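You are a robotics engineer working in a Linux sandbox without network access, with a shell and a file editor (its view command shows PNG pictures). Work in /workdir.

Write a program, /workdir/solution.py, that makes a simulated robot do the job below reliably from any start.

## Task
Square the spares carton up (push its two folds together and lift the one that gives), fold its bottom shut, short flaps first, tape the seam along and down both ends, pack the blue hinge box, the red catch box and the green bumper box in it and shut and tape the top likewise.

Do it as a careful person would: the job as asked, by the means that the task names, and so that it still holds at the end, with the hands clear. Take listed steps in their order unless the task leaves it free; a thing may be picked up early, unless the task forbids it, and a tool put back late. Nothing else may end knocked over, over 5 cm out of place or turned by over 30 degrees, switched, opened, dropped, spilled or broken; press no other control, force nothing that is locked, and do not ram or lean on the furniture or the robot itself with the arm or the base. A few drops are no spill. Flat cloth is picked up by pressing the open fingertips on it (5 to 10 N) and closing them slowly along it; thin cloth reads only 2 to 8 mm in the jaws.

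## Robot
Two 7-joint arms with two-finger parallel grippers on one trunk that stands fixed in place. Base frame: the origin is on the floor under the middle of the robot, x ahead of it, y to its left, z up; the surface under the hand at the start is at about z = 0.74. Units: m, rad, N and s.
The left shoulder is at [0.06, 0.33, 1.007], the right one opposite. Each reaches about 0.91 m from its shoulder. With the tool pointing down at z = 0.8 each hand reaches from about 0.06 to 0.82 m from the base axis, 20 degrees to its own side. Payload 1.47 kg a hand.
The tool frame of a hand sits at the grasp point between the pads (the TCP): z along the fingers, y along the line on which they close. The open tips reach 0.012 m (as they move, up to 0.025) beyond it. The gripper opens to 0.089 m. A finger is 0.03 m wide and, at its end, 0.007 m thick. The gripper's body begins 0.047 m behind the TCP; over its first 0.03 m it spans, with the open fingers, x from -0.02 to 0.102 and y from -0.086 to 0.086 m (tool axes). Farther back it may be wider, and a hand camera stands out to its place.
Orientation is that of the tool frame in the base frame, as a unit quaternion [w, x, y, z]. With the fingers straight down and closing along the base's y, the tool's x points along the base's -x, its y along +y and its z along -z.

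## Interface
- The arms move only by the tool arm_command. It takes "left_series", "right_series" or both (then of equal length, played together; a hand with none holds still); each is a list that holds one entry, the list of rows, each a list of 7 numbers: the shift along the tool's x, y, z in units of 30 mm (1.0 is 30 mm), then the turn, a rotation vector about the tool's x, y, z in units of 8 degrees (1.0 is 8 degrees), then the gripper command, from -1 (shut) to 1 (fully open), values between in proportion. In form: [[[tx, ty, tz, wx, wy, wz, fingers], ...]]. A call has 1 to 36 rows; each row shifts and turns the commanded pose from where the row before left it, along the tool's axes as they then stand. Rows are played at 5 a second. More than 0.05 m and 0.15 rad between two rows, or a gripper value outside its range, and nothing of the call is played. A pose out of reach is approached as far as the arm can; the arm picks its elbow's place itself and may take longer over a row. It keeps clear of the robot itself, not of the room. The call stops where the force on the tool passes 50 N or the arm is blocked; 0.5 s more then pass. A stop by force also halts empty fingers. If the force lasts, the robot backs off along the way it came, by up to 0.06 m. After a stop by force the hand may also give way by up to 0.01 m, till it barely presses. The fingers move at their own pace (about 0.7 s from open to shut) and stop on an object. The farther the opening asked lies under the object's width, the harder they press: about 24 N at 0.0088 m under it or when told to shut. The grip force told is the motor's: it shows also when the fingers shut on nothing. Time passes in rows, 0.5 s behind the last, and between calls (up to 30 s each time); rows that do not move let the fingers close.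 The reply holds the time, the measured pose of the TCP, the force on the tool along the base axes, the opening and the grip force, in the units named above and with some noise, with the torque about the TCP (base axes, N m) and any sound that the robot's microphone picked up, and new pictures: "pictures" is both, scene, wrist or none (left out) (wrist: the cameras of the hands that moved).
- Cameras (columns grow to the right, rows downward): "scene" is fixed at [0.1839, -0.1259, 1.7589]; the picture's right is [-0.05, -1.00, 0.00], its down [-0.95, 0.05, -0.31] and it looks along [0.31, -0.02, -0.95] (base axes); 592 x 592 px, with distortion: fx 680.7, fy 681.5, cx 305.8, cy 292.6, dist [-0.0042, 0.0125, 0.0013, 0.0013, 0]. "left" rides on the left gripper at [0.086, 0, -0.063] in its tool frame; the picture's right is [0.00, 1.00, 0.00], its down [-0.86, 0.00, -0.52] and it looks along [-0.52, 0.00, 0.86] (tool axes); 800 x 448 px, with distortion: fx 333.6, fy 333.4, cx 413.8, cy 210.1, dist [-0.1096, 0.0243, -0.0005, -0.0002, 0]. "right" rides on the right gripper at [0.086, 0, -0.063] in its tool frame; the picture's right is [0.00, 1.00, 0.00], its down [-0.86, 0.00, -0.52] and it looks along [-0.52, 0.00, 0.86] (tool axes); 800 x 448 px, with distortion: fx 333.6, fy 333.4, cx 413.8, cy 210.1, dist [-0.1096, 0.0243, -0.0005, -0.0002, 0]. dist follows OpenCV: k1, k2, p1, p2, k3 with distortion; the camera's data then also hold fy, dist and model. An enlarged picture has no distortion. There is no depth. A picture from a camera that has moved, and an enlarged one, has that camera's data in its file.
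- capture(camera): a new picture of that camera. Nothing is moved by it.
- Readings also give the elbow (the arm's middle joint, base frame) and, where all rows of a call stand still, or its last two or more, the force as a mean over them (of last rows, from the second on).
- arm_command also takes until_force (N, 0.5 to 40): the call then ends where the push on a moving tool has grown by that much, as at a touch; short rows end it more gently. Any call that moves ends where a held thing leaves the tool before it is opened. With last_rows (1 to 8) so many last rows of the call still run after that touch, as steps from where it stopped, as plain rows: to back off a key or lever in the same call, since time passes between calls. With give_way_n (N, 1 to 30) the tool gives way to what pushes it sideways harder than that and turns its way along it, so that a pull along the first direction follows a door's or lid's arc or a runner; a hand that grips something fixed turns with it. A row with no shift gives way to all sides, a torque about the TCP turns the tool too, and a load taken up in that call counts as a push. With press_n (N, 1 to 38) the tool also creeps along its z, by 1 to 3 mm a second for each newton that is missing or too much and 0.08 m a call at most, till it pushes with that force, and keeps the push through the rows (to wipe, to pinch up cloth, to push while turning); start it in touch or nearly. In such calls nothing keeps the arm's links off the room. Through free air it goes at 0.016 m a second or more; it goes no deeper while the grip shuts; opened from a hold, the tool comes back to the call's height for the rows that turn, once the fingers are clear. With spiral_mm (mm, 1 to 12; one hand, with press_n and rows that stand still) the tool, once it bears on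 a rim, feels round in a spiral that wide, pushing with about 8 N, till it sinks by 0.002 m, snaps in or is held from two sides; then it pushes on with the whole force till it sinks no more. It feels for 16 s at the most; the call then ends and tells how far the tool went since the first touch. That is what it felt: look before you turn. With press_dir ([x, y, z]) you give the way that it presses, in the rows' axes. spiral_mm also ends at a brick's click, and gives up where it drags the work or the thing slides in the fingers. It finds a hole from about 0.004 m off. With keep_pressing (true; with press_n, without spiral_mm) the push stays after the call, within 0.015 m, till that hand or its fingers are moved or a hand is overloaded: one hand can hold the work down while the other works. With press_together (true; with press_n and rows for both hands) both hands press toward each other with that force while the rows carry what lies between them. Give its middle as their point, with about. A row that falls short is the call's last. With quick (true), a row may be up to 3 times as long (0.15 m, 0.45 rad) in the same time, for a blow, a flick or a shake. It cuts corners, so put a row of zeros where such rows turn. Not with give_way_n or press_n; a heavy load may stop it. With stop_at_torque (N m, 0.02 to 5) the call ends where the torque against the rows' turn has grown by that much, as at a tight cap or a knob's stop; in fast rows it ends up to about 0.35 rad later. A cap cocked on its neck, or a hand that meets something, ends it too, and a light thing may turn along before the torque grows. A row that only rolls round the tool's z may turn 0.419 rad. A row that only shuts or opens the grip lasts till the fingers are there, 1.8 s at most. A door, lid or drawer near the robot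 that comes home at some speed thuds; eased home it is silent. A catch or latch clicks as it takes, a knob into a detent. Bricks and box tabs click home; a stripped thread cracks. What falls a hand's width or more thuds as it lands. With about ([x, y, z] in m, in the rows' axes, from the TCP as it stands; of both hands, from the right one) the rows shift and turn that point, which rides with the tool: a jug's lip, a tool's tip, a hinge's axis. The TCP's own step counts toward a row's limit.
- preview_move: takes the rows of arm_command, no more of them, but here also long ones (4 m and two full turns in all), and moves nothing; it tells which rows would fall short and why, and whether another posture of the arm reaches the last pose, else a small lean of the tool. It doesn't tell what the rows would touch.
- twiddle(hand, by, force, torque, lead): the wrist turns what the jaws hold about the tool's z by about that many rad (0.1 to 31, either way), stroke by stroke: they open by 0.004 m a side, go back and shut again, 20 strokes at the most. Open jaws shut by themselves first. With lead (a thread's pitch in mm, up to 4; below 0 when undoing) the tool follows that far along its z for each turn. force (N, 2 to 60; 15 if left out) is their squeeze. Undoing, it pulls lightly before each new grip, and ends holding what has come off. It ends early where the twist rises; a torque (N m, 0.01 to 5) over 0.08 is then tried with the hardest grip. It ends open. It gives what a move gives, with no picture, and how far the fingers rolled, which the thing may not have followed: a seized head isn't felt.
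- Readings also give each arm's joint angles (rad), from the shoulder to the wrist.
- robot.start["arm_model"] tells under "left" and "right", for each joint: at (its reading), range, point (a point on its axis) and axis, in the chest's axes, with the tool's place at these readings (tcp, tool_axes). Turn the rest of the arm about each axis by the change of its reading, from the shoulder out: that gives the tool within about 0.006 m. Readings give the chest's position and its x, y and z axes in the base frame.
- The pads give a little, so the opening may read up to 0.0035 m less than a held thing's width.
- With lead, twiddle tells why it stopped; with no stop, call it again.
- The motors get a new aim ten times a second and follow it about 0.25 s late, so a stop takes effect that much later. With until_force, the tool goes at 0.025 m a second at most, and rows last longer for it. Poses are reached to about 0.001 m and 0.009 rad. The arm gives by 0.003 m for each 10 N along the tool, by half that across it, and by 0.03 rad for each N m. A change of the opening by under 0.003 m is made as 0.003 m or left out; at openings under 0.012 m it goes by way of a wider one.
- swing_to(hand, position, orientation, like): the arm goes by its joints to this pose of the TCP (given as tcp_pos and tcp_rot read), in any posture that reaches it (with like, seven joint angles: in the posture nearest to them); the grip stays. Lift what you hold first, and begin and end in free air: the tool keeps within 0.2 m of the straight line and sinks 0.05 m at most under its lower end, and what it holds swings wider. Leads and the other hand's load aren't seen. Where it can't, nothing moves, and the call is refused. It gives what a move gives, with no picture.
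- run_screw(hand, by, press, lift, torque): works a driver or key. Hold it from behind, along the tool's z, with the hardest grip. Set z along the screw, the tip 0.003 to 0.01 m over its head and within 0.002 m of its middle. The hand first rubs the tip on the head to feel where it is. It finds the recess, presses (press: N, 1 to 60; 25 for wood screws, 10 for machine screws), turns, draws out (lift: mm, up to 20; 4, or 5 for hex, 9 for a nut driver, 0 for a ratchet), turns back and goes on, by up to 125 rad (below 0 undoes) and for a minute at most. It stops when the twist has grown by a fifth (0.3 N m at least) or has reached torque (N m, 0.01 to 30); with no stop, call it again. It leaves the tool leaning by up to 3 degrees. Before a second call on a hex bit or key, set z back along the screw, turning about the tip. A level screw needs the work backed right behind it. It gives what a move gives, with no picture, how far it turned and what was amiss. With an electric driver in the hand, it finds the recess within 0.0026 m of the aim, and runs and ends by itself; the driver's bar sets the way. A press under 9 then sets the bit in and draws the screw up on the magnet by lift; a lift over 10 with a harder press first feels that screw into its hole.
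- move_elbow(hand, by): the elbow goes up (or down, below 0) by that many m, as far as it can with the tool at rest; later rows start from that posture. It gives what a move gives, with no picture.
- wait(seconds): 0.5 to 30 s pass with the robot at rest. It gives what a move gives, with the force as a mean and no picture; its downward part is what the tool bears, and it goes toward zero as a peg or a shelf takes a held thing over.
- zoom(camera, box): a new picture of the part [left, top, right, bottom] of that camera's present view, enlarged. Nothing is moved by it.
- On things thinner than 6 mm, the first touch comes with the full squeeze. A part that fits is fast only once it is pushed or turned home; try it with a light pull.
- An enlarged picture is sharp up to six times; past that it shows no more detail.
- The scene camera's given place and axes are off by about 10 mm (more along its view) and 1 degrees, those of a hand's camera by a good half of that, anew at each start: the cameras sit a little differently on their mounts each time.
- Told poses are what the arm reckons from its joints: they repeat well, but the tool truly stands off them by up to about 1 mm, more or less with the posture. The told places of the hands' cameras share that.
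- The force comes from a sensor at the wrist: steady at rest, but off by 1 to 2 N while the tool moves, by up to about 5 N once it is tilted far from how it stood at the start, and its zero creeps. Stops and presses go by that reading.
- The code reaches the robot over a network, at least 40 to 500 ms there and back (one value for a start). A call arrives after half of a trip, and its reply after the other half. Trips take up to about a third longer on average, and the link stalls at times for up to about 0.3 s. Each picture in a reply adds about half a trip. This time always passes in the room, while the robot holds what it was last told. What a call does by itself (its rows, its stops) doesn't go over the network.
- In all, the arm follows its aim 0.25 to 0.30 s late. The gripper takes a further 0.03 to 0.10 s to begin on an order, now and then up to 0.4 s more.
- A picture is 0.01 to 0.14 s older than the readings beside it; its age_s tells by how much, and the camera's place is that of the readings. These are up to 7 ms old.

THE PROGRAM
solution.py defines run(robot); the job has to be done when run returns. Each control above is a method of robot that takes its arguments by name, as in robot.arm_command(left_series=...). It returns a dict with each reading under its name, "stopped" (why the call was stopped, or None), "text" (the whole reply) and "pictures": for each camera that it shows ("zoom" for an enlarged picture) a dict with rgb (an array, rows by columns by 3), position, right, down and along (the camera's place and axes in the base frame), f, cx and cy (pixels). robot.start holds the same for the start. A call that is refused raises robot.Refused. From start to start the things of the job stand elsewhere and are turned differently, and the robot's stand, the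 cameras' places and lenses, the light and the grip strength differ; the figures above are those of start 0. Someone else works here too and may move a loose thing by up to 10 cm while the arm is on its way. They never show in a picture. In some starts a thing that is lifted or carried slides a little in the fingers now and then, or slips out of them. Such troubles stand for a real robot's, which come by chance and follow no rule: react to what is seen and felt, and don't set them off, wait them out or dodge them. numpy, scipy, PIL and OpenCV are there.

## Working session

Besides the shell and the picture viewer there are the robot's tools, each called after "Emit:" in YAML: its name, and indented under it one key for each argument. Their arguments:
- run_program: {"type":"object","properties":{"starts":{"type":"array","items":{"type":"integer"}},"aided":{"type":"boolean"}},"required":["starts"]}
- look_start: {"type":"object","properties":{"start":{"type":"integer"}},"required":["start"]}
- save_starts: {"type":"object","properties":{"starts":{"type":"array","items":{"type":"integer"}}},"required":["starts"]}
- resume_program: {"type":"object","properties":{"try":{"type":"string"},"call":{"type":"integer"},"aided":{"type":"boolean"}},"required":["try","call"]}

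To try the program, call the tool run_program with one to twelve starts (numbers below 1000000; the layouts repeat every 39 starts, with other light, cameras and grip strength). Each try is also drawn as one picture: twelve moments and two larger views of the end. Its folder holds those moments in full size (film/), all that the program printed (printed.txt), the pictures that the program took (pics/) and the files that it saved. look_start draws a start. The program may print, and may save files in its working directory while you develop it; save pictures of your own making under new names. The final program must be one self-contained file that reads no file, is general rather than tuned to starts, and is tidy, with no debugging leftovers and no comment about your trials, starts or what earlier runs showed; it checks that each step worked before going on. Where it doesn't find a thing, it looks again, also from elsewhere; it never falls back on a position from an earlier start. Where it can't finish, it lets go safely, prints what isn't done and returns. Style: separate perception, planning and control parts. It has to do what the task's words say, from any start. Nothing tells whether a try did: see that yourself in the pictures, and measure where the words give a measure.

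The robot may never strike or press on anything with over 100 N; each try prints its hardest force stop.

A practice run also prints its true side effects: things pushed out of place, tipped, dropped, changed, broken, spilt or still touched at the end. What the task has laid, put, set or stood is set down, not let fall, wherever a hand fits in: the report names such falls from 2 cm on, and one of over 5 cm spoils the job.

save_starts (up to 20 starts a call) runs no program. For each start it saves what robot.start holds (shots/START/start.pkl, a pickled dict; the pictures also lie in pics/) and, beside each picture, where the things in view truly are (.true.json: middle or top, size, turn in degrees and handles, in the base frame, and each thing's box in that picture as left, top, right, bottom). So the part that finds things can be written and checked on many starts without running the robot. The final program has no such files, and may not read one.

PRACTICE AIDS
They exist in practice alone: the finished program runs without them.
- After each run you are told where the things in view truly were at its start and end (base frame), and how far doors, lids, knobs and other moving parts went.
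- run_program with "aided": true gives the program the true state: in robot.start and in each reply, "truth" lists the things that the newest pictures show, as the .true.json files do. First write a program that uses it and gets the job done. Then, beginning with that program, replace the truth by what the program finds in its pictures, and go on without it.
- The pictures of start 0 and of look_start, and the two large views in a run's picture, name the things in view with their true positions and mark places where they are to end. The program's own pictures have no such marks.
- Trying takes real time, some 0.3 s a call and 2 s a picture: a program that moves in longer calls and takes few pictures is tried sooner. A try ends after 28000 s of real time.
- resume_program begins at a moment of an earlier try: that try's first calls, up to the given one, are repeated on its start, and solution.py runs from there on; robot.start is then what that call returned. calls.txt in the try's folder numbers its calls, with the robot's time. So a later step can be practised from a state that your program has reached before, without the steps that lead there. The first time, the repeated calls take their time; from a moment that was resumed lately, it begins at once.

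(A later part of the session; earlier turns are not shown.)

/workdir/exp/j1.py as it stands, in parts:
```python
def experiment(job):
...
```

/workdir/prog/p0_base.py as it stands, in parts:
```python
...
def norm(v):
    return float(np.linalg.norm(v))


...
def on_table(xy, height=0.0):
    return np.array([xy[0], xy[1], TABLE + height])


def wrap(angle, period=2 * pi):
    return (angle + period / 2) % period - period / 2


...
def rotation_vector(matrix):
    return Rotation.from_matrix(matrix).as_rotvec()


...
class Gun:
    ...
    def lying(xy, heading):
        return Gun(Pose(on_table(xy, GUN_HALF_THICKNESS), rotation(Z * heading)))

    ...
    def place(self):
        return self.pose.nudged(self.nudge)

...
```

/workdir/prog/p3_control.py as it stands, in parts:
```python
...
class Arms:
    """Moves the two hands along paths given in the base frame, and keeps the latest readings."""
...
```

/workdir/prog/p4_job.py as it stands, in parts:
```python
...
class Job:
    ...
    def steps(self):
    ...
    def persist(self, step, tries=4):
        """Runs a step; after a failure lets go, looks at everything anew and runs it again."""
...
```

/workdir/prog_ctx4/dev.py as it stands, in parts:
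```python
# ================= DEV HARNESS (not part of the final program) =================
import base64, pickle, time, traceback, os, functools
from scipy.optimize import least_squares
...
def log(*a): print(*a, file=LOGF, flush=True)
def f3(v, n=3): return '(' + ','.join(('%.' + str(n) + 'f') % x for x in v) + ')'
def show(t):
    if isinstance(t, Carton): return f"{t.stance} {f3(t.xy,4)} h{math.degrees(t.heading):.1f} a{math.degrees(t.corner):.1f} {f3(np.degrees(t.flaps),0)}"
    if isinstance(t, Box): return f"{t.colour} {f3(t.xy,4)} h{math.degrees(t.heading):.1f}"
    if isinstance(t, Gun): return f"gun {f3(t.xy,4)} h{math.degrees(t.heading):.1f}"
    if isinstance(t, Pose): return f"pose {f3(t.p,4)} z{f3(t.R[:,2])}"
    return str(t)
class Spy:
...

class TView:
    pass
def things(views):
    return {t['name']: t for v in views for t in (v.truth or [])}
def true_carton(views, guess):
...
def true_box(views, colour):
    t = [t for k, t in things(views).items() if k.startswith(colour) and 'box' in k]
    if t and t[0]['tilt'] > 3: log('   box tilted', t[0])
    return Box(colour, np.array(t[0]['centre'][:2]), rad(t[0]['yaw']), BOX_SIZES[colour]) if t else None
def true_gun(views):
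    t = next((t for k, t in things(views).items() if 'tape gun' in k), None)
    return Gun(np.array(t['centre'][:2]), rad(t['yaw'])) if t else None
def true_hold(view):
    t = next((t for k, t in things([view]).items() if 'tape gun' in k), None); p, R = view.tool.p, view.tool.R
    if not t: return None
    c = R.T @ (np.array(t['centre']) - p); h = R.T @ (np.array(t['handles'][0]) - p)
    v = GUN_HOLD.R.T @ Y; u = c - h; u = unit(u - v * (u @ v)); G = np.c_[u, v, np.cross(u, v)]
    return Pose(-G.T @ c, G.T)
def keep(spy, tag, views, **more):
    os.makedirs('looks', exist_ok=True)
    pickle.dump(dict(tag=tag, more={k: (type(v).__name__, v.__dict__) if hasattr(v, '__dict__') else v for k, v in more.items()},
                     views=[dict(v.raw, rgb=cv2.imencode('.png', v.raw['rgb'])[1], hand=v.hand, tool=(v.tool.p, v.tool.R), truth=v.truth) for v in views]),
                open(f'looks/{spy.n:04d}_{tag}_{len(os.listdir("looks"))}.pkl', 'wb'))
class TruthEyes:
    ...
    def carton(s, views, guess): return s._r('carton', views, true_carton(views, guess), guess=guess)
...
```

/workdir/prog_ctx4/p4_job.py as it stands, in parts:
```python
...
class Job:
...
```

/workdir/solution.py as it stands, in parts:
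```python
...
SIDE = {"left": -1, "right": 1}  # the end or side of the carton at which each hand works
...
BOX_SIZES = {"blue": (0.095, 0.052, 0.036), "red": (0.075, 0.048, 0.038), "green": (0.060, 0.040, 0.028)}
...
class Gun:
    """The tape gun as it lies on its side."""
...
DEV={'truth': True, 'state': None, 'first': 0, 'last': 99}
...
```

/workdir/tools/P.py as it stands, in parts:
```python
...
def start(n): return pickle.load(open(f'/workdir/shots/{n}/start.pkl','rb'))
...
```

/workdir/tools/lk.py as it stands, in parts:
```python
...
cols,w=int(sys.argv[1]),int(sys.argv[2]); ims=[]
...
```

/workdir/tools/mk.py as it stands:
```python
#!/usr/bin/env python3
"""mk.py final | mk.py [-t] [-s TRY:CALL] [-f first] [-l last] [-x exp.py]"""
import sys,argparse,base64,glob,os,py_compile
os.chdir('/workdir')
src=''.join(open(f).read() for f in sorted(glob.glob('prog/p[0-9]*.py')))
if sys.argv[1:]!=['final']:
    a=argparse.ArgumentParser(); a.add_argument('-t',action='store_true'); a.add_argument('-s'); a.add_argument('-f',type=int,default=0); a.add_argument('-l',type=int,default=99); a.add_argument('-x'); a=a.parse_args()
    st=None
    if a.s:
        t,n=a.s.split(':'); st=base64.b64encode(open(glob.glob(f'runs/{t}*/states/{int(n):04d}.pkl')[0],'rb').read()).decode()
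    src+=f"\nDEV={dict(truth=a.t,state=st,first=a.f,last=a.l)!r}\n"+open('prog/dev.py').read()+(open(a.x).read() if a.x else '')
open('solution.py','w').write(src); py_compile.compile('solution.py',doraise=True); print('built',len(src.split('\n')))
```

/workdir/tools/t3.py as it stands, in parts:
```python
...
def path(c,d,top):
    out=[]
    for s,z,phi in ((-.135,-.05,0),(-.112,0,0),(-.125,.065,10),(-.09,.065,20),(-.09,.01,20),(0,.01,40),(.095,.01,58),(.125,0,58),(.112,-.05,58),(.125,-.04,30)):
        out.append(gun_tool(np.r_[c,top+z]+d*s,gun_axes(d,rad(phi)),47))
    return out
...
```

```bash
cd /workdir; cp prog/dev.py prog_ctx4/dev_old.py; python3 - <<'EOF'
s=open('prog/dev.py').read()
head=s[:s.index('class TView:')]
head=head.replace('''    if isinstance(t, Gun): return f"gun {f3(t.xy,4)} h{math.degrees(t.heading):.1f}"''','''    if isinstance(t, Gun): return f"gun {f3(t.place.p,4)} h{math.degrees(math.atan2(t.place.R[1,0],t.place.R[0,0])):.1f}"''')
head=head.replace('''return f"{t.colour} {f3(t.xy,4)} h{math.degrees(t.heading):.1f}"''','''return f"{t.colour} {f3(t.xy,4)} h{math.degrees(t.heading):.1f}" + ('' if t.size == BOX_SIZES[t.colour] else ' ON SIDE')''')
head=head.replace("import base64, pickle, time, traceback, os, functools","import base64, pickle, time, traceback, os, functools, sys")
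mid=s[s.index('def things(views)'):s.index('def keep(')]
mid=mid.replace("(v.truth or [])","(getattr(v, 'truth', None) or v.picture.get('truth') or [])").replace("Gun(np.array(t['centre'][:2]), rad(t['yaw']))","Gun.lying(np.array(t['centre'][:2]), rad(t['yaw']))")
tail='''
SPY = None
def enc(o):
    if isinstance(o, (Carton, Box, Gun, Pose, Grasp, Camera)): return ('@', type(o).__name__, {k: enc(v) for k, v in o.__dict__.items()})
    if isinstance(o, dict): return {k: enc(v) for k, v in o.items()}
    if isinstance(o, list): return [enc(v) for v in o]
    return o
def dec(o):
    if isinstance(o, tuple) and len(o) == 3 and isinstance(o[0], str) and o[0] == '@': return globals()[o[1]](**dec(o[2]))
    if isinstance(o, dict): return {k: dec(v) for k, v in o.items()}
    if isinstance(o, list): return [dec(v) for v in o]
    return o
def keep(tag, views, **more):
    os.makedirs('looks', exist_ok=True)
    for v in views:
        f = f"looks/v{v.picture['n']:04d}.pkl"
        if not os.path.exists(f): pickle.dump(dict(v.picture, rgb=cv2.imencode('.png', v.picture['rgb'])[1], tool=enc(v.tool)), open(f, 'wb'))
    pickle.dump(dict(tag=tag, more=enc(more), views=[v.picture['n'] for v in views], cameras=enc(SPY.job.scene.cameras)),
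                open(f'looks/{SPY.n:04d}_{tag}_{len(os.listdir("looks"))}.pkl', 'wb'))
_picture = Arms.picture
def picture(self, hand):
    p = _picture(self, hand); return dict(p, truth=self.robot.truth, hand=hand, n=self.robot.n)
Arms.picture = picture
def diff(a, b):
    if b is None or a is None: return ''
    if isinstance(a, Carton):
        return f" ERR {f3(np.c_[a.along, a.across][:2].T @ (a.xy - b.xy) * 1000, 1)} h{math.degrees(wrap(a.heading - b.heading)):.1f} a{math.degrees(a.corner - b.corner):.1f} true{f3(np.degrees(b.flaps[:4]), 0)}"
    if isinstance(a, Box): return f" ERR {f3((a.xy - b.xy) * 1000, 1)} h{math.degrees(wrap(a.heading - b.heading, pi)):.1f}"
    if isinstance(a, Gun): a, b = a.place, b.place
    return f" ERR {f3((a.p - b.p) * 1000, 1)} r{f3(np.degrees(rotation_vector(a.R @ b.R.T)), 1)}"
def watched(name, truth):
    f = globals()[name]
    def g(views, *a, **k):
        t0 = time.process_time(); r = f(views, *a, **k); dt = time.process_time() - t0
        vs = list(views) if isinstance(views, (list, tuple)) else [views]
        if not vs: return r
        o = f"{show(r[0])} s={r[1]:.2f}" if isinstance(r, tuple) else str(r if not isinstance(r, list) else np.round(r, 2))
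        if things(vs) and truth:
            try: o += diff(r[0], truth(vs, r[0], *a, **k))
            except Exception as e: o += f' (no truth {e!r})'
        log(f'  >> {name}[{len(vs)}] {o} {dt:.1f}s'); keep(name, vs, args=list(a), kw=k, result=r[0] if isinstance(r, tuple) else r); return r
    globals()[name] = g
watched('find_flat_carton', lambda v, r, *a: true_carton(v, r))
watched('find_carton', lambda v, r, *a: true_carton(v[-1:], replace(r, flaps=r.flaps + 1e-9)))
watched('find_box', lambda v, r, colour, gun: true_box(v, colour))
watched('find_gun', lambda v, r: true_gun(v))
watched('find_gun_hold', lambda v, r, *a: true_hold(v[0]))
for _n in ('find_tape', 'lies_there', 'shows_inside'): watched(_n, None)

def pack_state(job):
    return dict(job=enc({k: v for k, v in job.__dict__.items() if k not in ('arms', 'scene')}), aim=enc(job.arms.aim), loads=job.arms.loads,
                scene=enc({k: v for k, v in job.scene.__dict__.items() if k != 'arms'}), n=job.arms.robot.n,
                model={k: job.arms.robot.start[k] for k in ('arm_model', 'chest position', 'chest axes')})
def where(e): return '>'.join(f.name for f in traceback.extract_tb(e.__traceback__) if f.name not in ('g', 'run', 'persist'))
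def traced(name, f):
    @functools.wraps(f)
    def g(self, *a, **k):
        if name == 'let_go':
            e = sys.exc_info()[1]; log('!!!! RETRY', repr(e), where(e)); print('retry @%d' % SPY.n, e, '|', where(e)); snap(self, .3)
            SPY.retries += 1
            if SPY.retries > DEV['retries']: raise KeyboardInterrupt
        log(f'-- {name}', *[show(x) for x in a if not isinstance(x, (dict, list)) and not callable(x)], f'@{self.arms.robot.n}')
        pickle.dump(pack_state(self), open(f'states/{self.arms.robot.n:04d}.pkl', 'wb'))
        return f(self, *a, **k)
    return g
os.makedirs('states', exist_ok=True)
for _n, _f in list(vars(Job).items()):
    if callable(_f) and not _n.startswith('_') and _n not in ('steps', 'persist', 'go_over', 'is_unhandy', 'step_aside', 'hold_flap', 'hover_at_box'): setattr(Job, _n, traced(_n, _f))
def snap(job, half=.22, at=None):
    if not job.carton: return
    r = job.arms.robot; cam = dict(position=np.array([.184, -.126, 1.759]), right=np.array([-.05, -1, 0]), down=np.array([-.95, .05, -.31]), along=np.array([.31, -.02, -.95]))
    if 'scene' in r.start.get('pictures', {}): cam = {k: np.array(r.start['pictures']['scene'][k]) for k in cam}
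    d = (job.carton.middle if at is None else at) - cam['position']; z = d @ cam['along']; k = min(half * 680 / z, 295)
    u = np.clip(300 + 680 * (d @ cam['right']) / z, k, 592 - k); v = np.clip(296 + 680 * (d @ cam['down']) / z, k, 592 - k)
    r.zoom(camera='scene', box=[int(u - k), int(v - k), int(u + k), int(v + k)])
    log('   snap', ' '.join(f"{''.join(w[:2] if i == 0 else w[0] for i, w in enumerate(t['name'].split()[2:]))}={t['now']:.0f}" for t in r.truth or [] if 'now' in t),
        *[f"{t['name'][:3]}{f3(np.c_[job.carton.along, job.carton.across, Z].T @ (np.array(t['centre']) - on_table(job.carton.xy)))}y{(t['yaw'] - math.degrees(job.carton.heading)) % 180:.0f}t{t['tilt']:.0f}" for t in r.truth or [] if t['name'].endswith(' box') and norm(np.array(t['centre'][:2]) - job.carton.xy) < .15])
def run(robot):
    global SPY
    st = pickle.loads(base64.b64decode(DEV['state'])) if DEV['state'] else None
    SPY = spy = Spy(robot, st['n'] if st else 0, st and st['model']); job = Job(spy); spy.job = job; spy.retries = 0; t0 = time.process_time()
    if st: job.__dict__.update(dec(st['job'])); job.arms.aim = dec(st['aim']); job.arms.loads = st['loads']; job.scene.__dict__.update(dec(st['scene']))
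    try:
        if 'experiment' in globals(): experiment(job)
        else:
            for i, (name, step) in list(enumerate(job.steps()))[DEV['first']:DEV['last']]:
                log(f'==== step {i} {name} @{spy.n}'); job.persist(step)
        log('FINISHED'); print('finished @%d' % spy.n)
    except KeyboardInterrupt: log('FAILED too many retries')
    except Exception as e:
        log('FAILED', ''.join(traceback.format_exception(e)[-4:]) if not isinstance(e, Failure) else repr(e) + ' in ' + where(e))
        print('FAILED', repr(e), where(e))
        try: snap(job, .3)
        except Exception: pass
    pickle.dump(pack_state(job), open(f'states/{spy.n:04d}.pkl', 'wb')); log('end @%d cpu %.0f' % (spy.n, time.process_time() - t0))
'''
open('prog/dev.py','w').write(head+mid+tail)
m=open('tools/mk.py').read()
m=m.replace("a.add_argument('-t',action='store_true')","a.add_argument('-r',type=int,default=6)").replace("truth=a.t","retries=a.r")
open('tools/mk.py','w').write(m)
EOF
python3 tools/mk.py -l 2; cat tools/P.py tools/lg.sh tools/lq.sh tools/m.py tools/lk.py; nproc
```

```text
built 2007
import glob,pickle,numpy as np,json
exec(''.join(open(f).read() for f in sorted(glob.glob('/workdir/prog/p[0-9]*.py'))))
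def start(n): return pickle.load(open(f'/workdir/shots/{n}/start.pkl','rb'))
def models(n):
    s=start(n); return {h:ArmModel(s,h) for h in HANDS}
def margin(m,pose,near=None):
    "largest outward shift that is still reached, joint leeway, joints"
    best=-99
    for lw in (0.08,0.06,0.04,0.03,0.02,0.01,0,-0.01,-0.02,-0.04):
        w=pose.p-pose.R[:,2]*0.25
        j,e=m.posture(pose.moved(unit(w-m.shoulder)*lw),*([] if near is None else [near]))
        if e<1e-3: best=lw; break
    j,e=m.posture(pose,*([] if near is None else [near]))
    return best,round(min((j-m.low).min(),(m.high-j).min()),2),np.round(j,2)
#!/bin/bash
# lg.sh [run prefix] [grep pattern]: log of the newest run
d=$(ls -dt /workdir/runs/${1}*/ | head -1); echo $d; grep -E "${2:-.}" $d/log.txt | sed -E 's/([(,])-0\.0([,)])/\10\2/g; s/([(,])0\.0([,)])/\10\2/g' | cut -c1-${W:-220}
#!/bin/bash
# lq.sh [run]: log without the lines where nothing is felt
d=$(ls -dt /workdir/runs/${1}*/ | head -1); echo $d
python3 - $d/log.txt ${2:-3} <<'PY'
import sys,re
for l in open(sys.argv[1]):
    l=l.rstrip()
    if l.startswith('[') and '!!' not in l and 'REFUSED' not in l:
        F=[abs(float(x)) for m in re.findall(r'F\(([^)]*)\)',l) for x in m.split(',')]
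        if max(F+[0])<float(sys.argv[2]): continue
    print(re.sub(r'([(,])-?0\.0([,)])',r'\g<1>0\2',l)[:230])
PY
import sys,glob
from PIL import Image,ImageDraw
# montage: m.py cols width files...
cols=int(sys.argv[1]); w=int(sys.argv[2]); fs=sys.argv[3:]
ims=[Image.open(f).convert('RGB') for f in fs]
ims=[i.resize((w,int(i.height*w/i.width)),Image.LANCZOS) for i in ims]
rows=[ims[i:i+cols] for i in range(0,len(ims),cols)]
H=sum(max(i.height for i in r) for r in rows)
W=Image.new('RGB',(w*cols,H)); y=0; d=ImageDraw.Draw(W); k=0
for r in rows:
    for j,i in enumerate(r):
        W.paste(i,(j*w,y)); d.text((j*w+3,y+2),fs[k].split('/')[-1][:-4],fill=(255,255,0),stroke_width=1,stroke_fill=(0,0,0)); k+=1
    y+=max(i.height for i in r)
W.save('/workdir/out/m.png')
#!/usr/bin/env python3
"lk.py cols w pkl... : montage of the views in look pickles"
import sys,pickle,cv2,numpy as np
cols,w=int(sys.argv[1]),int(sys.argv[2]); ims=[]
for f in sys.argv[3:]:
    for v in pickle.load(open(f,'rb'))['views']:
        im=cv2.imdecode(v['rgb'],1)[:,:,::-1].copy(); im=cv2.resize(im,(w,w*im.shape[0]//im.shape[1]),interpolation=cv2.INTER_AREA)
        cv2.putText(im,f.split('/')[-1][:-4]+' '+v['hand'],(4,14),0,.45,(0,255,255),1); ims.append(im)
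while len(ims)%cols: ims.append(ims[0]*0)
cv2.imwrite('/workdir/out/m.png',np.vstack([np.hstack(ims[i:i+cols]) for i in range(0,len(ims),cols)]))
2
```

```bash
cd /workdir; python3 tools/mk.py -r 2
```

```text
built 2007
```

Emit:
run_program:
  starts: [3]
  aided: true

```text
start 3: the program ran to its end; ended at 469 s after 197 calls; force stops 0; side effects: none; picture: runs/053_start3/film.png
truly, at the start (base frame, m): spares carton middle [0.593, 0.01, 0.742], turned -78.0 degrees; blue hinge box middle [0.466, 0.181, 0.758], turned 81.0 degrees; spares carton inside top [0.55, 0.001, 0.813], turned -78.0 degrees; red catch box middle [0.74, 0.273, 0.759], turned -170.0 degrees; green bumper box middle [0.799, 0.096, 0.754], turned -101.0 degrees; spares carton back bottom flap middle [0.538, -0.144, 0.751], turned to 0.0 degrees (shut 90.0, open 0.0); spares carton front bottom flap middle [0.509, -0.007, 0.742], turned to 0.0 degrees (shut 90.0, open 0.0); spares carton left bottom flap middle [0.507, 0.023, 0.748], turned to 0.0 degrees (shut 90.0, open 0.0); spares carton left wall middle [0.587, 0.04, 0.748], turned to 2.0 degrees (shut 90.0, open 0.0); spares carton back wall middle [0.622, -0.127, 0.751], turned to 178.0 degrees (shut 90.0, open 0.0); spares carton left top flap middle [0.668, 0.057, 0.748], turned to 0.0 degrees (shut 90.0, open 0.0)
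truly, at the end (base frame, m): spares carton middle [0.296, -0.325, 0.861], turned -143.0 degrees; blue hinge box middle [0.465, 0.309, 0.758], turned -170.0 degrees; spares carton inside top [0.338, -0.382, 0.906], turned -143.0 degrees; red catch box middle [0.74, 0.273, 0.759], turned -170.0 degrees; green bumper box middle [0.631, 0.31, 0.754], turned -80.0 degrees; spares carton left bottom flap middle [0.388, -0.343, 0.909], turned to 88.8 degrees (shut 90.0, open 0.0); spares carton back bottom flap middle [0.359, -0.421, 0.934], turned to 51.2 degrees (shut 90.0, open 0.0); spares carton front bottom flap middle [0.312, -0.347, 0.934], turned to 51.9 degrees (shut 90.0, open 0.0); spares carton left wall middle [0.418, -0.324, 0.861], turned to 87.2 degrees (shut 90.0, open 0.0); spares carton right bottom flap middle [0.284, -0.425, 0.907], turned to 92.5 degrees (shut 90.0, open 0.0); spares carton back wall middle [0.376, -0.444, 0.861], turned to 92.8 degrees (shut 90.0, open 0.0); spares carton left top flap middle [0.418, -0.324, 0.779], turned to 0.0 degrees (shut 90.0, open 0.0)
truly, parts that move: spares carton back bottom flap turns from 90 (shut) to 0 (open) degrees: 0 at the start, 0 to 90.4 on the way, 51.2 at the end; spares carton front bottom flap turns from 90 (shut) to 0 (open) degrees: 0 at the start, 0 to 90.3 on the way, 51.9 at the end; spares carton left bottom flap turns from 90 (shut) to 0 (open) degrees: 0 at the start, 0 to 142.6 on the way, 88.8 at the end; spares carton left wall turns from 90 (shut) to 0 (open) degrees: 2 at the start, 2 to 135 on the way, 87.2 at the end; spares carton back wall turns from 90 (shut) to 0 (open) degrees: 178 at the start, 45 to 178 on the way, 92.8 at the end; spares carton left top flap turns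 from 90 (shut) to 0 (open) degrees: 0 at the start, 0 to 0 on the way, 0 at the end; spares carton front top flap turns from 90 (shut) to 0 (open) degrees: 0 at the start, -2.4 to 0.9 on the way, 0.9 at the end; spares carton right bottom flap turns from 90 (shut) to 0 (open) degrees: -0 at the start, -0 to 152.6 on the way, 92.5 at the end
retry @163 a hand found nothing to push on | seal>tape>lay_tape>press>push
retry @186 the carton could not be made out | see_carton
retry @196 the carton could not be made out | see_carton
```

```bash
cd /workdir; tools/lq.sh 053 6 | cut -c1-200
```

```text
/workdir/runs/053_start3/
==== step 0 finding the things @0
  >> find_flat_carton[6] lying (0.5929,0.0111) h-78.6 a2.0 (-0,-0,0,-0,-0,-0,0,-0) s=0.88 ERR (-1.0,-0.4) h-0.3 a-0.3 true(0,-0,0,0) 20.1s
  >> find_gun[6] gun (0.6821,-0.5141,0.7690) h4.8 s=0.88 ERR (-3.9,0.9,0) r(0,0.0,-0.2) 1.2s
  >> find_box[6] blue (0.4677,0.1827) h79.9 s=0.74 ERR (1.7,1.7) h-1.1 0.8s
  >> find_box[6] red (0.7406,0.2734) h10.3 s=0.91 ERR (0.6,0.4) h0.3 0.6s
  >> find_box[6] green (0.7974,0.0964) h79.0 s=0.90 ERR (-1.6,0.4) h0.0 0.8s
==== step 1 squaring the carton @12
-- square_carton @12
-- park_boxes @12
-- park_box blue @12
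-- pick_box blue Grasp(hand='left', turn=3.141592653589793, lean=np.float64(0.17453292519943295)) @12
  >> find_box[1] blue (0.4643,0.1813) h80.4 s=0.81 ERR (-1.7,0.3) h-0.6 0.7s
  >> lies_there[1] True 0.0s
-- put_box left pose (0.4612,0.3093,0.7847) z(0.171,0.030,-0.985) @21
[25] 82s x20 |l F(0.1,0,-1.3) e(-0,-0,12) g52.0 !! stopped in row 18 (left hand): touch
  >> find_box[1] blue (0.4635,0.3091) h10.3 s=0.84 ERR (-1.5,0.1) h0.3 0.6s
-- park_box green @28
-- pick_box green Grasp(hand='left', turn=-1.5707963267948966, lean=np.float64(0.4363323129985824)) @28
  >> find_box[1] green (0.7975,0.0962) h78.5 s=0.82 ERR (-1.5,0.2) h-0.5 0.6s
  >> lies_there[1] True 0.0s
-- put_box left pose (0.6215,0.3085,0.7736) z(0.416,0.073,-0.906) @36
[40] 110s x20 |l F(-0.3,-0.3,0.9) e(-1,1,14) g59.2 !! stopped in row 18 (left hand): touch
  >> find_box[1] green (0.6294,0.3094) h99.7 s=0.86 ERR (-1.6,-0.6) h-0.3 0.7s
-- slide_carton lying (0.5250,-0.0300) h-109.0 a2.0 (0,0,0,0,0,0,0,0) @43
[50] 126s x2 |l F(-2.3,-1.3,6.7) e(-0,1,3) |r F(-0.7,-1.5,7.9) e(-0,3,6)
[51] 127s x2 |l F(-3.6,-1.8,9.8) e(-0,1,5) |r F(-0.6,-1.1,7.6) e(-0,3,6)
[52] 131s x17 |l F(-0.1,1.5,8.1) e(2,2,5) |r F(2.8,4.4,12.4) e(1,7,6) r(1.3,-0.1,-0.6)
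  >> find_carton[2] lying (0.5282,-0.0386) h-107.2 a2.4 (1,0,-1,-1,0,0,1,-0) s=0.92 ERR (-0.8,-0.6) h-0.3 a0.0 true(0,0,0,0) 0.3s
-- park_boxes @56
-- lift_fold @56
[66] 153s x2 |l F(-8.1,0.3,3.5) e(-7,1,1) |r F(9.5,-1.0,2.9) e(4,1,1)
[67] 154s x2 |l F(-15.5,-0.9,4.7) e(-14,2,1) r(0.1,1.1,0.4) |r F(16.9,-0.9,3.4) e(8,1,1)
[68] 156s x3 |l F(-23.3,-0.3,3.6) e(-22,3,0) r(0,1.7,0.5) |r F(25.2,-0.6,3.1) e(12,2,1)
[69] 157s x2 |l F(-29.3,-0.3,4.1) e(-27,3,0) r(0,2.1,0.5) |r F(31.2,-0.6,3.6) e(15,2,1) r(-0.1,-1.0,-0.2) g51.2
[70] 158s x2 |l F(-31.8,-2.3,6.2) e(-29,3,0) r(-0.1,2.2,0.5) |r F(31.5,0,1.3) e(15,1,0) r(0,-1.1,-0.3) g51.2
[71] 159s x2 |l F(-31.3,0,2.5) e(-29,3,-1) r(-0.1,2.2,0.5) |r F(31.7,-0.4,3.6) e(15,2,1) r(0,-1.0,-0.2) g51.2
[72] 160s x2 |l F(-31.7,-1.5,4.4) e(-29,3,-1) r(-0.1,2.2,0.5) |r F(31.8,-0.6,3.6) e(15,2,1) r(0,-0.9,-0.2) g51.2
[73] 163s x12 |l F(-23.9,1.3,3.0) e(-22,3,-1) r(0,1.9,0.5) |r F(21.7,-0.1,1.5) e(10,1,-0)
[75] 169s x11 |l F(-6.3,0.3,0.4) e(-7,0,-1) r(0,0.9,0.3) |r F(4.8,-1.2,6.8) e(1,1,3)
[77] 172s x2 |l F(0.3,-0.1,0.6) |r F(-0.5,-0.1,-0.8) e(-1,-1,-1) !! stopped in row 2 (right hand): the held thing left the tool
  >> find_carton[2] lying (0.5274,-0.0387) h-107.2 a24.4 (-0,-0,-1,-1,0,0,1,0) s=0.88 ERR (-1.1,-1.3) h-0.3 a-0.3 true(0,-0,0,0) 0.4s
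-- bend_past_square @82
[89] 198s x3 |r F(-0.6,-0.9,6.3) e(-3,0,4) g58.0
  >> find_carton[2] lying (0.5279,-0.0392) h-107.4 a87.7 (-0,0,0,0,0,1,1,1) s=0.93 ERR (-0.6,-1.3) h-0.4 a-0.1 true(0,-0,0,0) 0.4s
==== step 2 shutting and taping the bottom @97
-- seal bottom up @97
-- bring_carton bottom up @97
-- carry bottom up (0.4400,-0.1800) h-127.0 a90.0 (0,1,1,1,-0,0,0,0) [-1.18682389  0.38397244] @97
[102] 232s x2 |l F(-9.7,-0.5,3.1) e(-9,1,-0) r(0.3,0.5,0.8) |r F(6.7,-0.5,-1.1) e(5,-0,-1)
[103] 233s x2 |l F(-11.5,-0.7,3.6) e(-10,2,-0) r(0.4,0.5,0.9) |r F(8.9,-0.7,-0.5) e(7,-0,-1)
[104] 240s x32 |l F(-12.8,4.5,1.5) e(-11,5,-2) r(0.4,0.8,0.7) |r F(12.2,-5.2,-1.7) e(5,-1,0) g61.2
[105] 242s x6 |l F(-2.5,0.5,1.1) e(-11,6,8) r(0.7,0.8,0.5) |r F(1.3,-1.6,-1.3) e(6,-2,11) !! stopped in row 4 (right hand): touch
  >> find_carton[2] bottom up (0.4421,-0.1781) h-126.8 a89.5 (0,-1,1,1,0,-0,1,0) s=0.85 ERR (-0.3,-0.7) h0.2 a-0.8 true(0,0,0,0) 3.4s
-- fold_short_flaps @110
  >> find_carton[2] bottom up (0.4433,-0.1752) h-126.7 a89.1 (-0,93,1,85,1,-0,2,0) s=0.90 ERR (0.1,-0.8) h0.1 a-0.3 true(0,93,0,86) 3.9s
-- fold_long_flaps @119
[123] 310s x21 |l F(-1.0,-6.9,4.7) e(1,-1,1) |r F(2.2,5.0,3.5) e(1,4,1)
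[124] 312s x8 |l F(0,-3.2,6.3) e(1,-0,3) |r F(1.8,2.3,4.8) e(0,2,2)
[125] 313s x2 |l F(-0.1,-2.9,6.2) |r F(2.3,1.9,8.6) e(0,2,4)
[126] 314s x2 |l F(0.1,-2.1,5.5) |r F(3.5,1.1,12.2) e(0,2,5)
[127] 318s x16 |l F(-2.3,-5.1,7.8) e(-0,-1,3) |r F(3.4,2.3,12.1)
[128] 319s x2 |l F(-2.6,-4.6,10.3) e(0,0,5) |r F(3.3,2.4,12.2)
[129] 320s x2 |l F(-2.9,-5.0,12.3) e(0,1,7) |r F(3.2,2.6,12.0)
[130] 321s x2 |l F(-3.9,-5.5,16.8) e(0,1,9) r(0.9,0.1,0.2) |r F(3.1,2.9,11.9)
[131] 323s x7 |l F(-2.8,-2.2,15.7) |r F(1.2,-0.9,-0.1) e(1,1,-1)
[132] 324s x2 |l F(-2.8,-2.6,20.1) e(0,3,13) r(1.2,0,0.2)
[133] 325s x2 |l F(-2.7,-0.7,19.8) e(-0,4,12) r(1.3,-0.1,0.2)
[134] 326s x2 |l F(-3.0,-1.5,19.9) |r F(1.2,-0.6,-0.8)
[135] 331s x17 |l F(-2.8,-1.2,19.9) |r F(0.3,-0.3,-0.1)
  >> find_carton[1] bottom up (0.4438,-0.1767) h-126.6 a89.5 (84,82,53,83,1,-0,3,0) s=0.80 ERR (0.7,-1.5) h-0.1 a-0.1 true(90,92,53,90) 2.1s
-- pick_gun @136
[137] 338s x20 |l F(-2.7,-1.1,19.9) |r F(-1.6,-0.3,-0.1)
[138] 340s x6 |l F(-2.7,-1.2,20.0) |r F(-2.0,-0.3,-0.1)
  >> find_gun[1] gun (0.6837,-0.5172,0.7690) h4.6 s=0.92 ERR (-2.3,-2.2,0) r(0,0.0,-0.4) 0.2s
[140] 342s x5 |l F(-2.6,-0.9,19.8) |r F(-2.2,-0.2,-0.4)
[141] 345s x12 |l F(-2.5,-1.0,19.8) |r F(-2.0,-0.3,-0.4)
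[142] 347s x3 |l F(-2.6,-0.9,19.8) |r F(-2.3,-0.4,-0.5) g22.0
  >> find_gun_hold[1] pose (-0.0586,-0.0159,0.0059) z(0.736,0.006,-0.677) s=0.91 ERR (0.9,1.1,2.6) r(-0.6,-0.4,1.0) 0.3s
[144] 350s x8 |l F(-2.7,-1.2,19.9) |r F(-1.7,-0.3,-4.6) g22.0
-- tape @144
[145] 356s x28 |l F(-2.4,-1.1,19.9) |r F(0.9,-0.9,-5.0) g22.0
  >> find_gun_hold[1] pose (-0.0587,-0.0158,0.0049) z(0.748,0.014,-0.664) s=0.91 ERR (1.4,1.2,1.7) r(-0.1,-0.6,1.2) 0.3s
-- lay_tape pose (-0.0587,-0.0158,0.0049) z(0.748,0.014,-0.664) @146
[147] 360s x13 |l F(-2.3,-0.9,19.8) |r F(0.7,-0.8,-4.9) g22.0
[148] 363s x10 |l F(-2.3,-1.7,20.4) |r F(1.0,-0.8,-5.0) g22.0
[149] 364s x2 |l F(-2.4,-1.1,19.8) |r F(1.4,-1.0,-4.6) g22.0
[150] 365s x2 |l F(-2.1,-1.0,19.6) |r F(1.6,-1.0,-4.5) g22.0
[151] 366s x2 |l F(-2.3,-1.1,19.8) |r F(-1.2,-1.1,-4.6) e(-1,-1,1) r(-0.3,0.9,-0.1) g22.0
[152] 367s x2 |l F(-2.2,-1.0,19.7) |r F(-1.1,-0.8,-4.8) e(-2,-0,1) r(-0.2,1.0,0) g22.0
[153] 368s x2 |l F(-2.3,-0.8,19.8) |r F(-1.6,-1.0,-4.5) e(-1,-1,1) r(-0.3,1.0,0) g22.0 !! heard: rip
[154] 369s x2 |l F(-2.1,-0.7,19.7) |r F(-2.5,-1.0,-4.7) e(-2,-0,2) r(-0.2,1.4,0) g22.0
[155] 370s x2 |l F(-2.0,-0.8,19.8) |r F(-3.1,-1.0,-4.4) e(-3,-0,2) r(-0.3,1.6,-0.1) g22.0
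[156] 372s x9 |l F(-2.1,-0.9,19.6) |r F(-3.6,-0.5,-4.9) e(-2,0,2) r(-0.5,1.4,-0.1) g22.0 !! heard: rip
[157] 375s x10 |l F(-2.2,-0.9,19.9) |r F(1.0,-1.0,-4.7) g22.0
[158] 377s x8 |l F(-2.1,-0.9,19.7) |r F(0.8,-0.9,-4.5) g22.0
[159] 378s x3 |l F(-1.9,-0.6,19.5) |r F(-0.2,-1.1,-1.9) e(-1,-0,2) g22.0
[160] 380s x3 |l F(-1.9,-0.6,19.5) |r F(-2.7,-0.6,-2.6) e(-2,-0,2) r(-0.2,1.5,-0.1) g22.0
[161] 381s x3 |l F(-1.7,-0.7,19.5) |r F(-4.7,-0.6,-1.1) e(-2,-0,3) r(-0.3,2.2,-0.2) g22.0
[162] 382s x2 |l F(-1.6,-0.8,19.7) |r F(-5.5,-0.8,-4.6) e(-3,0,1) r(0,2.3,-0.2) g22.4
[163] 383s x3 |l F(-1.3,-0.7,19.6) |r F(-5.6,-0.8,-4.7) e(-3,-0,1) r(0,2.2,-0.2) g22.4
!!!! RETRY Failure('a hand found nothing to push on') seal>tape>lay_tape>press>push
   snap frbf=90 lebf=90 ribf=92 babf=51 lew=87 riw=87 baw=93 frtf=-1 letf=0 ritf=-0
-- let_go @164
-- return_gun @165
[166] 388s x10 |r F(1.0,-1.4,-4.7) g22.0 !! heard: snap
  >> find_gun_hold[1] pose (-0.0592,-0.0162,0.0049) z(0.752,0.004,-0.659) s=0.92 ERR (1.4,1.9,1.7) r(-0.6,-0.3,0.9) 0.2s
[170] 400s x11 |r F(-2.4,0,-2.7) e(-1,1,10) r(0.5,0.7,-0.2) g22.0 !! stopped in row 10 (right hand): touch
  >> find_gun[1] gun (0.6844,-0.5180,0.7690) h4.9 s=0.91 ERR (-1.6,-2.0,0) r(0,0.0,-0.1) 0.3s
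  >> find_carton[2] bottom up (0.3254,-0.3635) h-129.4 a86.7 (84,91,93,90,1,-0,3,-0) s=0.29 ERR (-9.5,-21.5) h14.1 a-0.7 true(52,92,51,89) 5.4s
  >> find_carton[2] bottom up (0.3177,-0.3566) h-143.8 a88.8 (92,90,53,92,1,-0,3,1) s=0.30 ERR (-1.7,-33.3) h-0.2 a1.4 true(52,92,51,89) 5.4s
  >> find_carton[2] bottom up (0.3300,-0.3606) h-130.0 a90.9 (92,88,48,90,1,-0,2,-0) s=0.36 ERR (-14.4,-20.0) h13.5 a3.5 true(52,92,51,89) 6.1s
!!!! RETRY Failure('the carton could not be made out') see_carton
   snap lebf=89 babf=51 frbf=52 lew=87 ribf=92 baw=93 letf=0
-- let_go @187
  >> find_carton[2] bottom up (0.3237,-0.3605) h-127.3 a86.5 (93,90,91,93,1,-0,3,-1) s=0.26 ERR (-11.6,-24.3) h16.2 a-0.8 true(52,92,51,89) 6.6s
  >> find_carton[2] bottom up (0.3246,-0.3499) h-153.7 a93.0 (93,87,93,90,1,-0,3,0) s=0.25 ERR (-5.1,-36.0) h-10.2 a5.6 true(52,92,51,89) 6.1s
  >> find_carton[2] bottom up (0.3294,-0.3598) h-129.3 a90.8 (93,86,49,90,1,-0,2,-0) s=0.37 ERR (-14.9,-20.7) h14.2 a3.4 true(52,92,51,89) 6.4s
!!!! RETRY Failure('the carton could not be made out') see_carton
   snap lebf=89 babf=51 frbf=52 lew=87 ribf=92 baw=93 letf=0
FAILED too many retries
end @197 cpu 107
```

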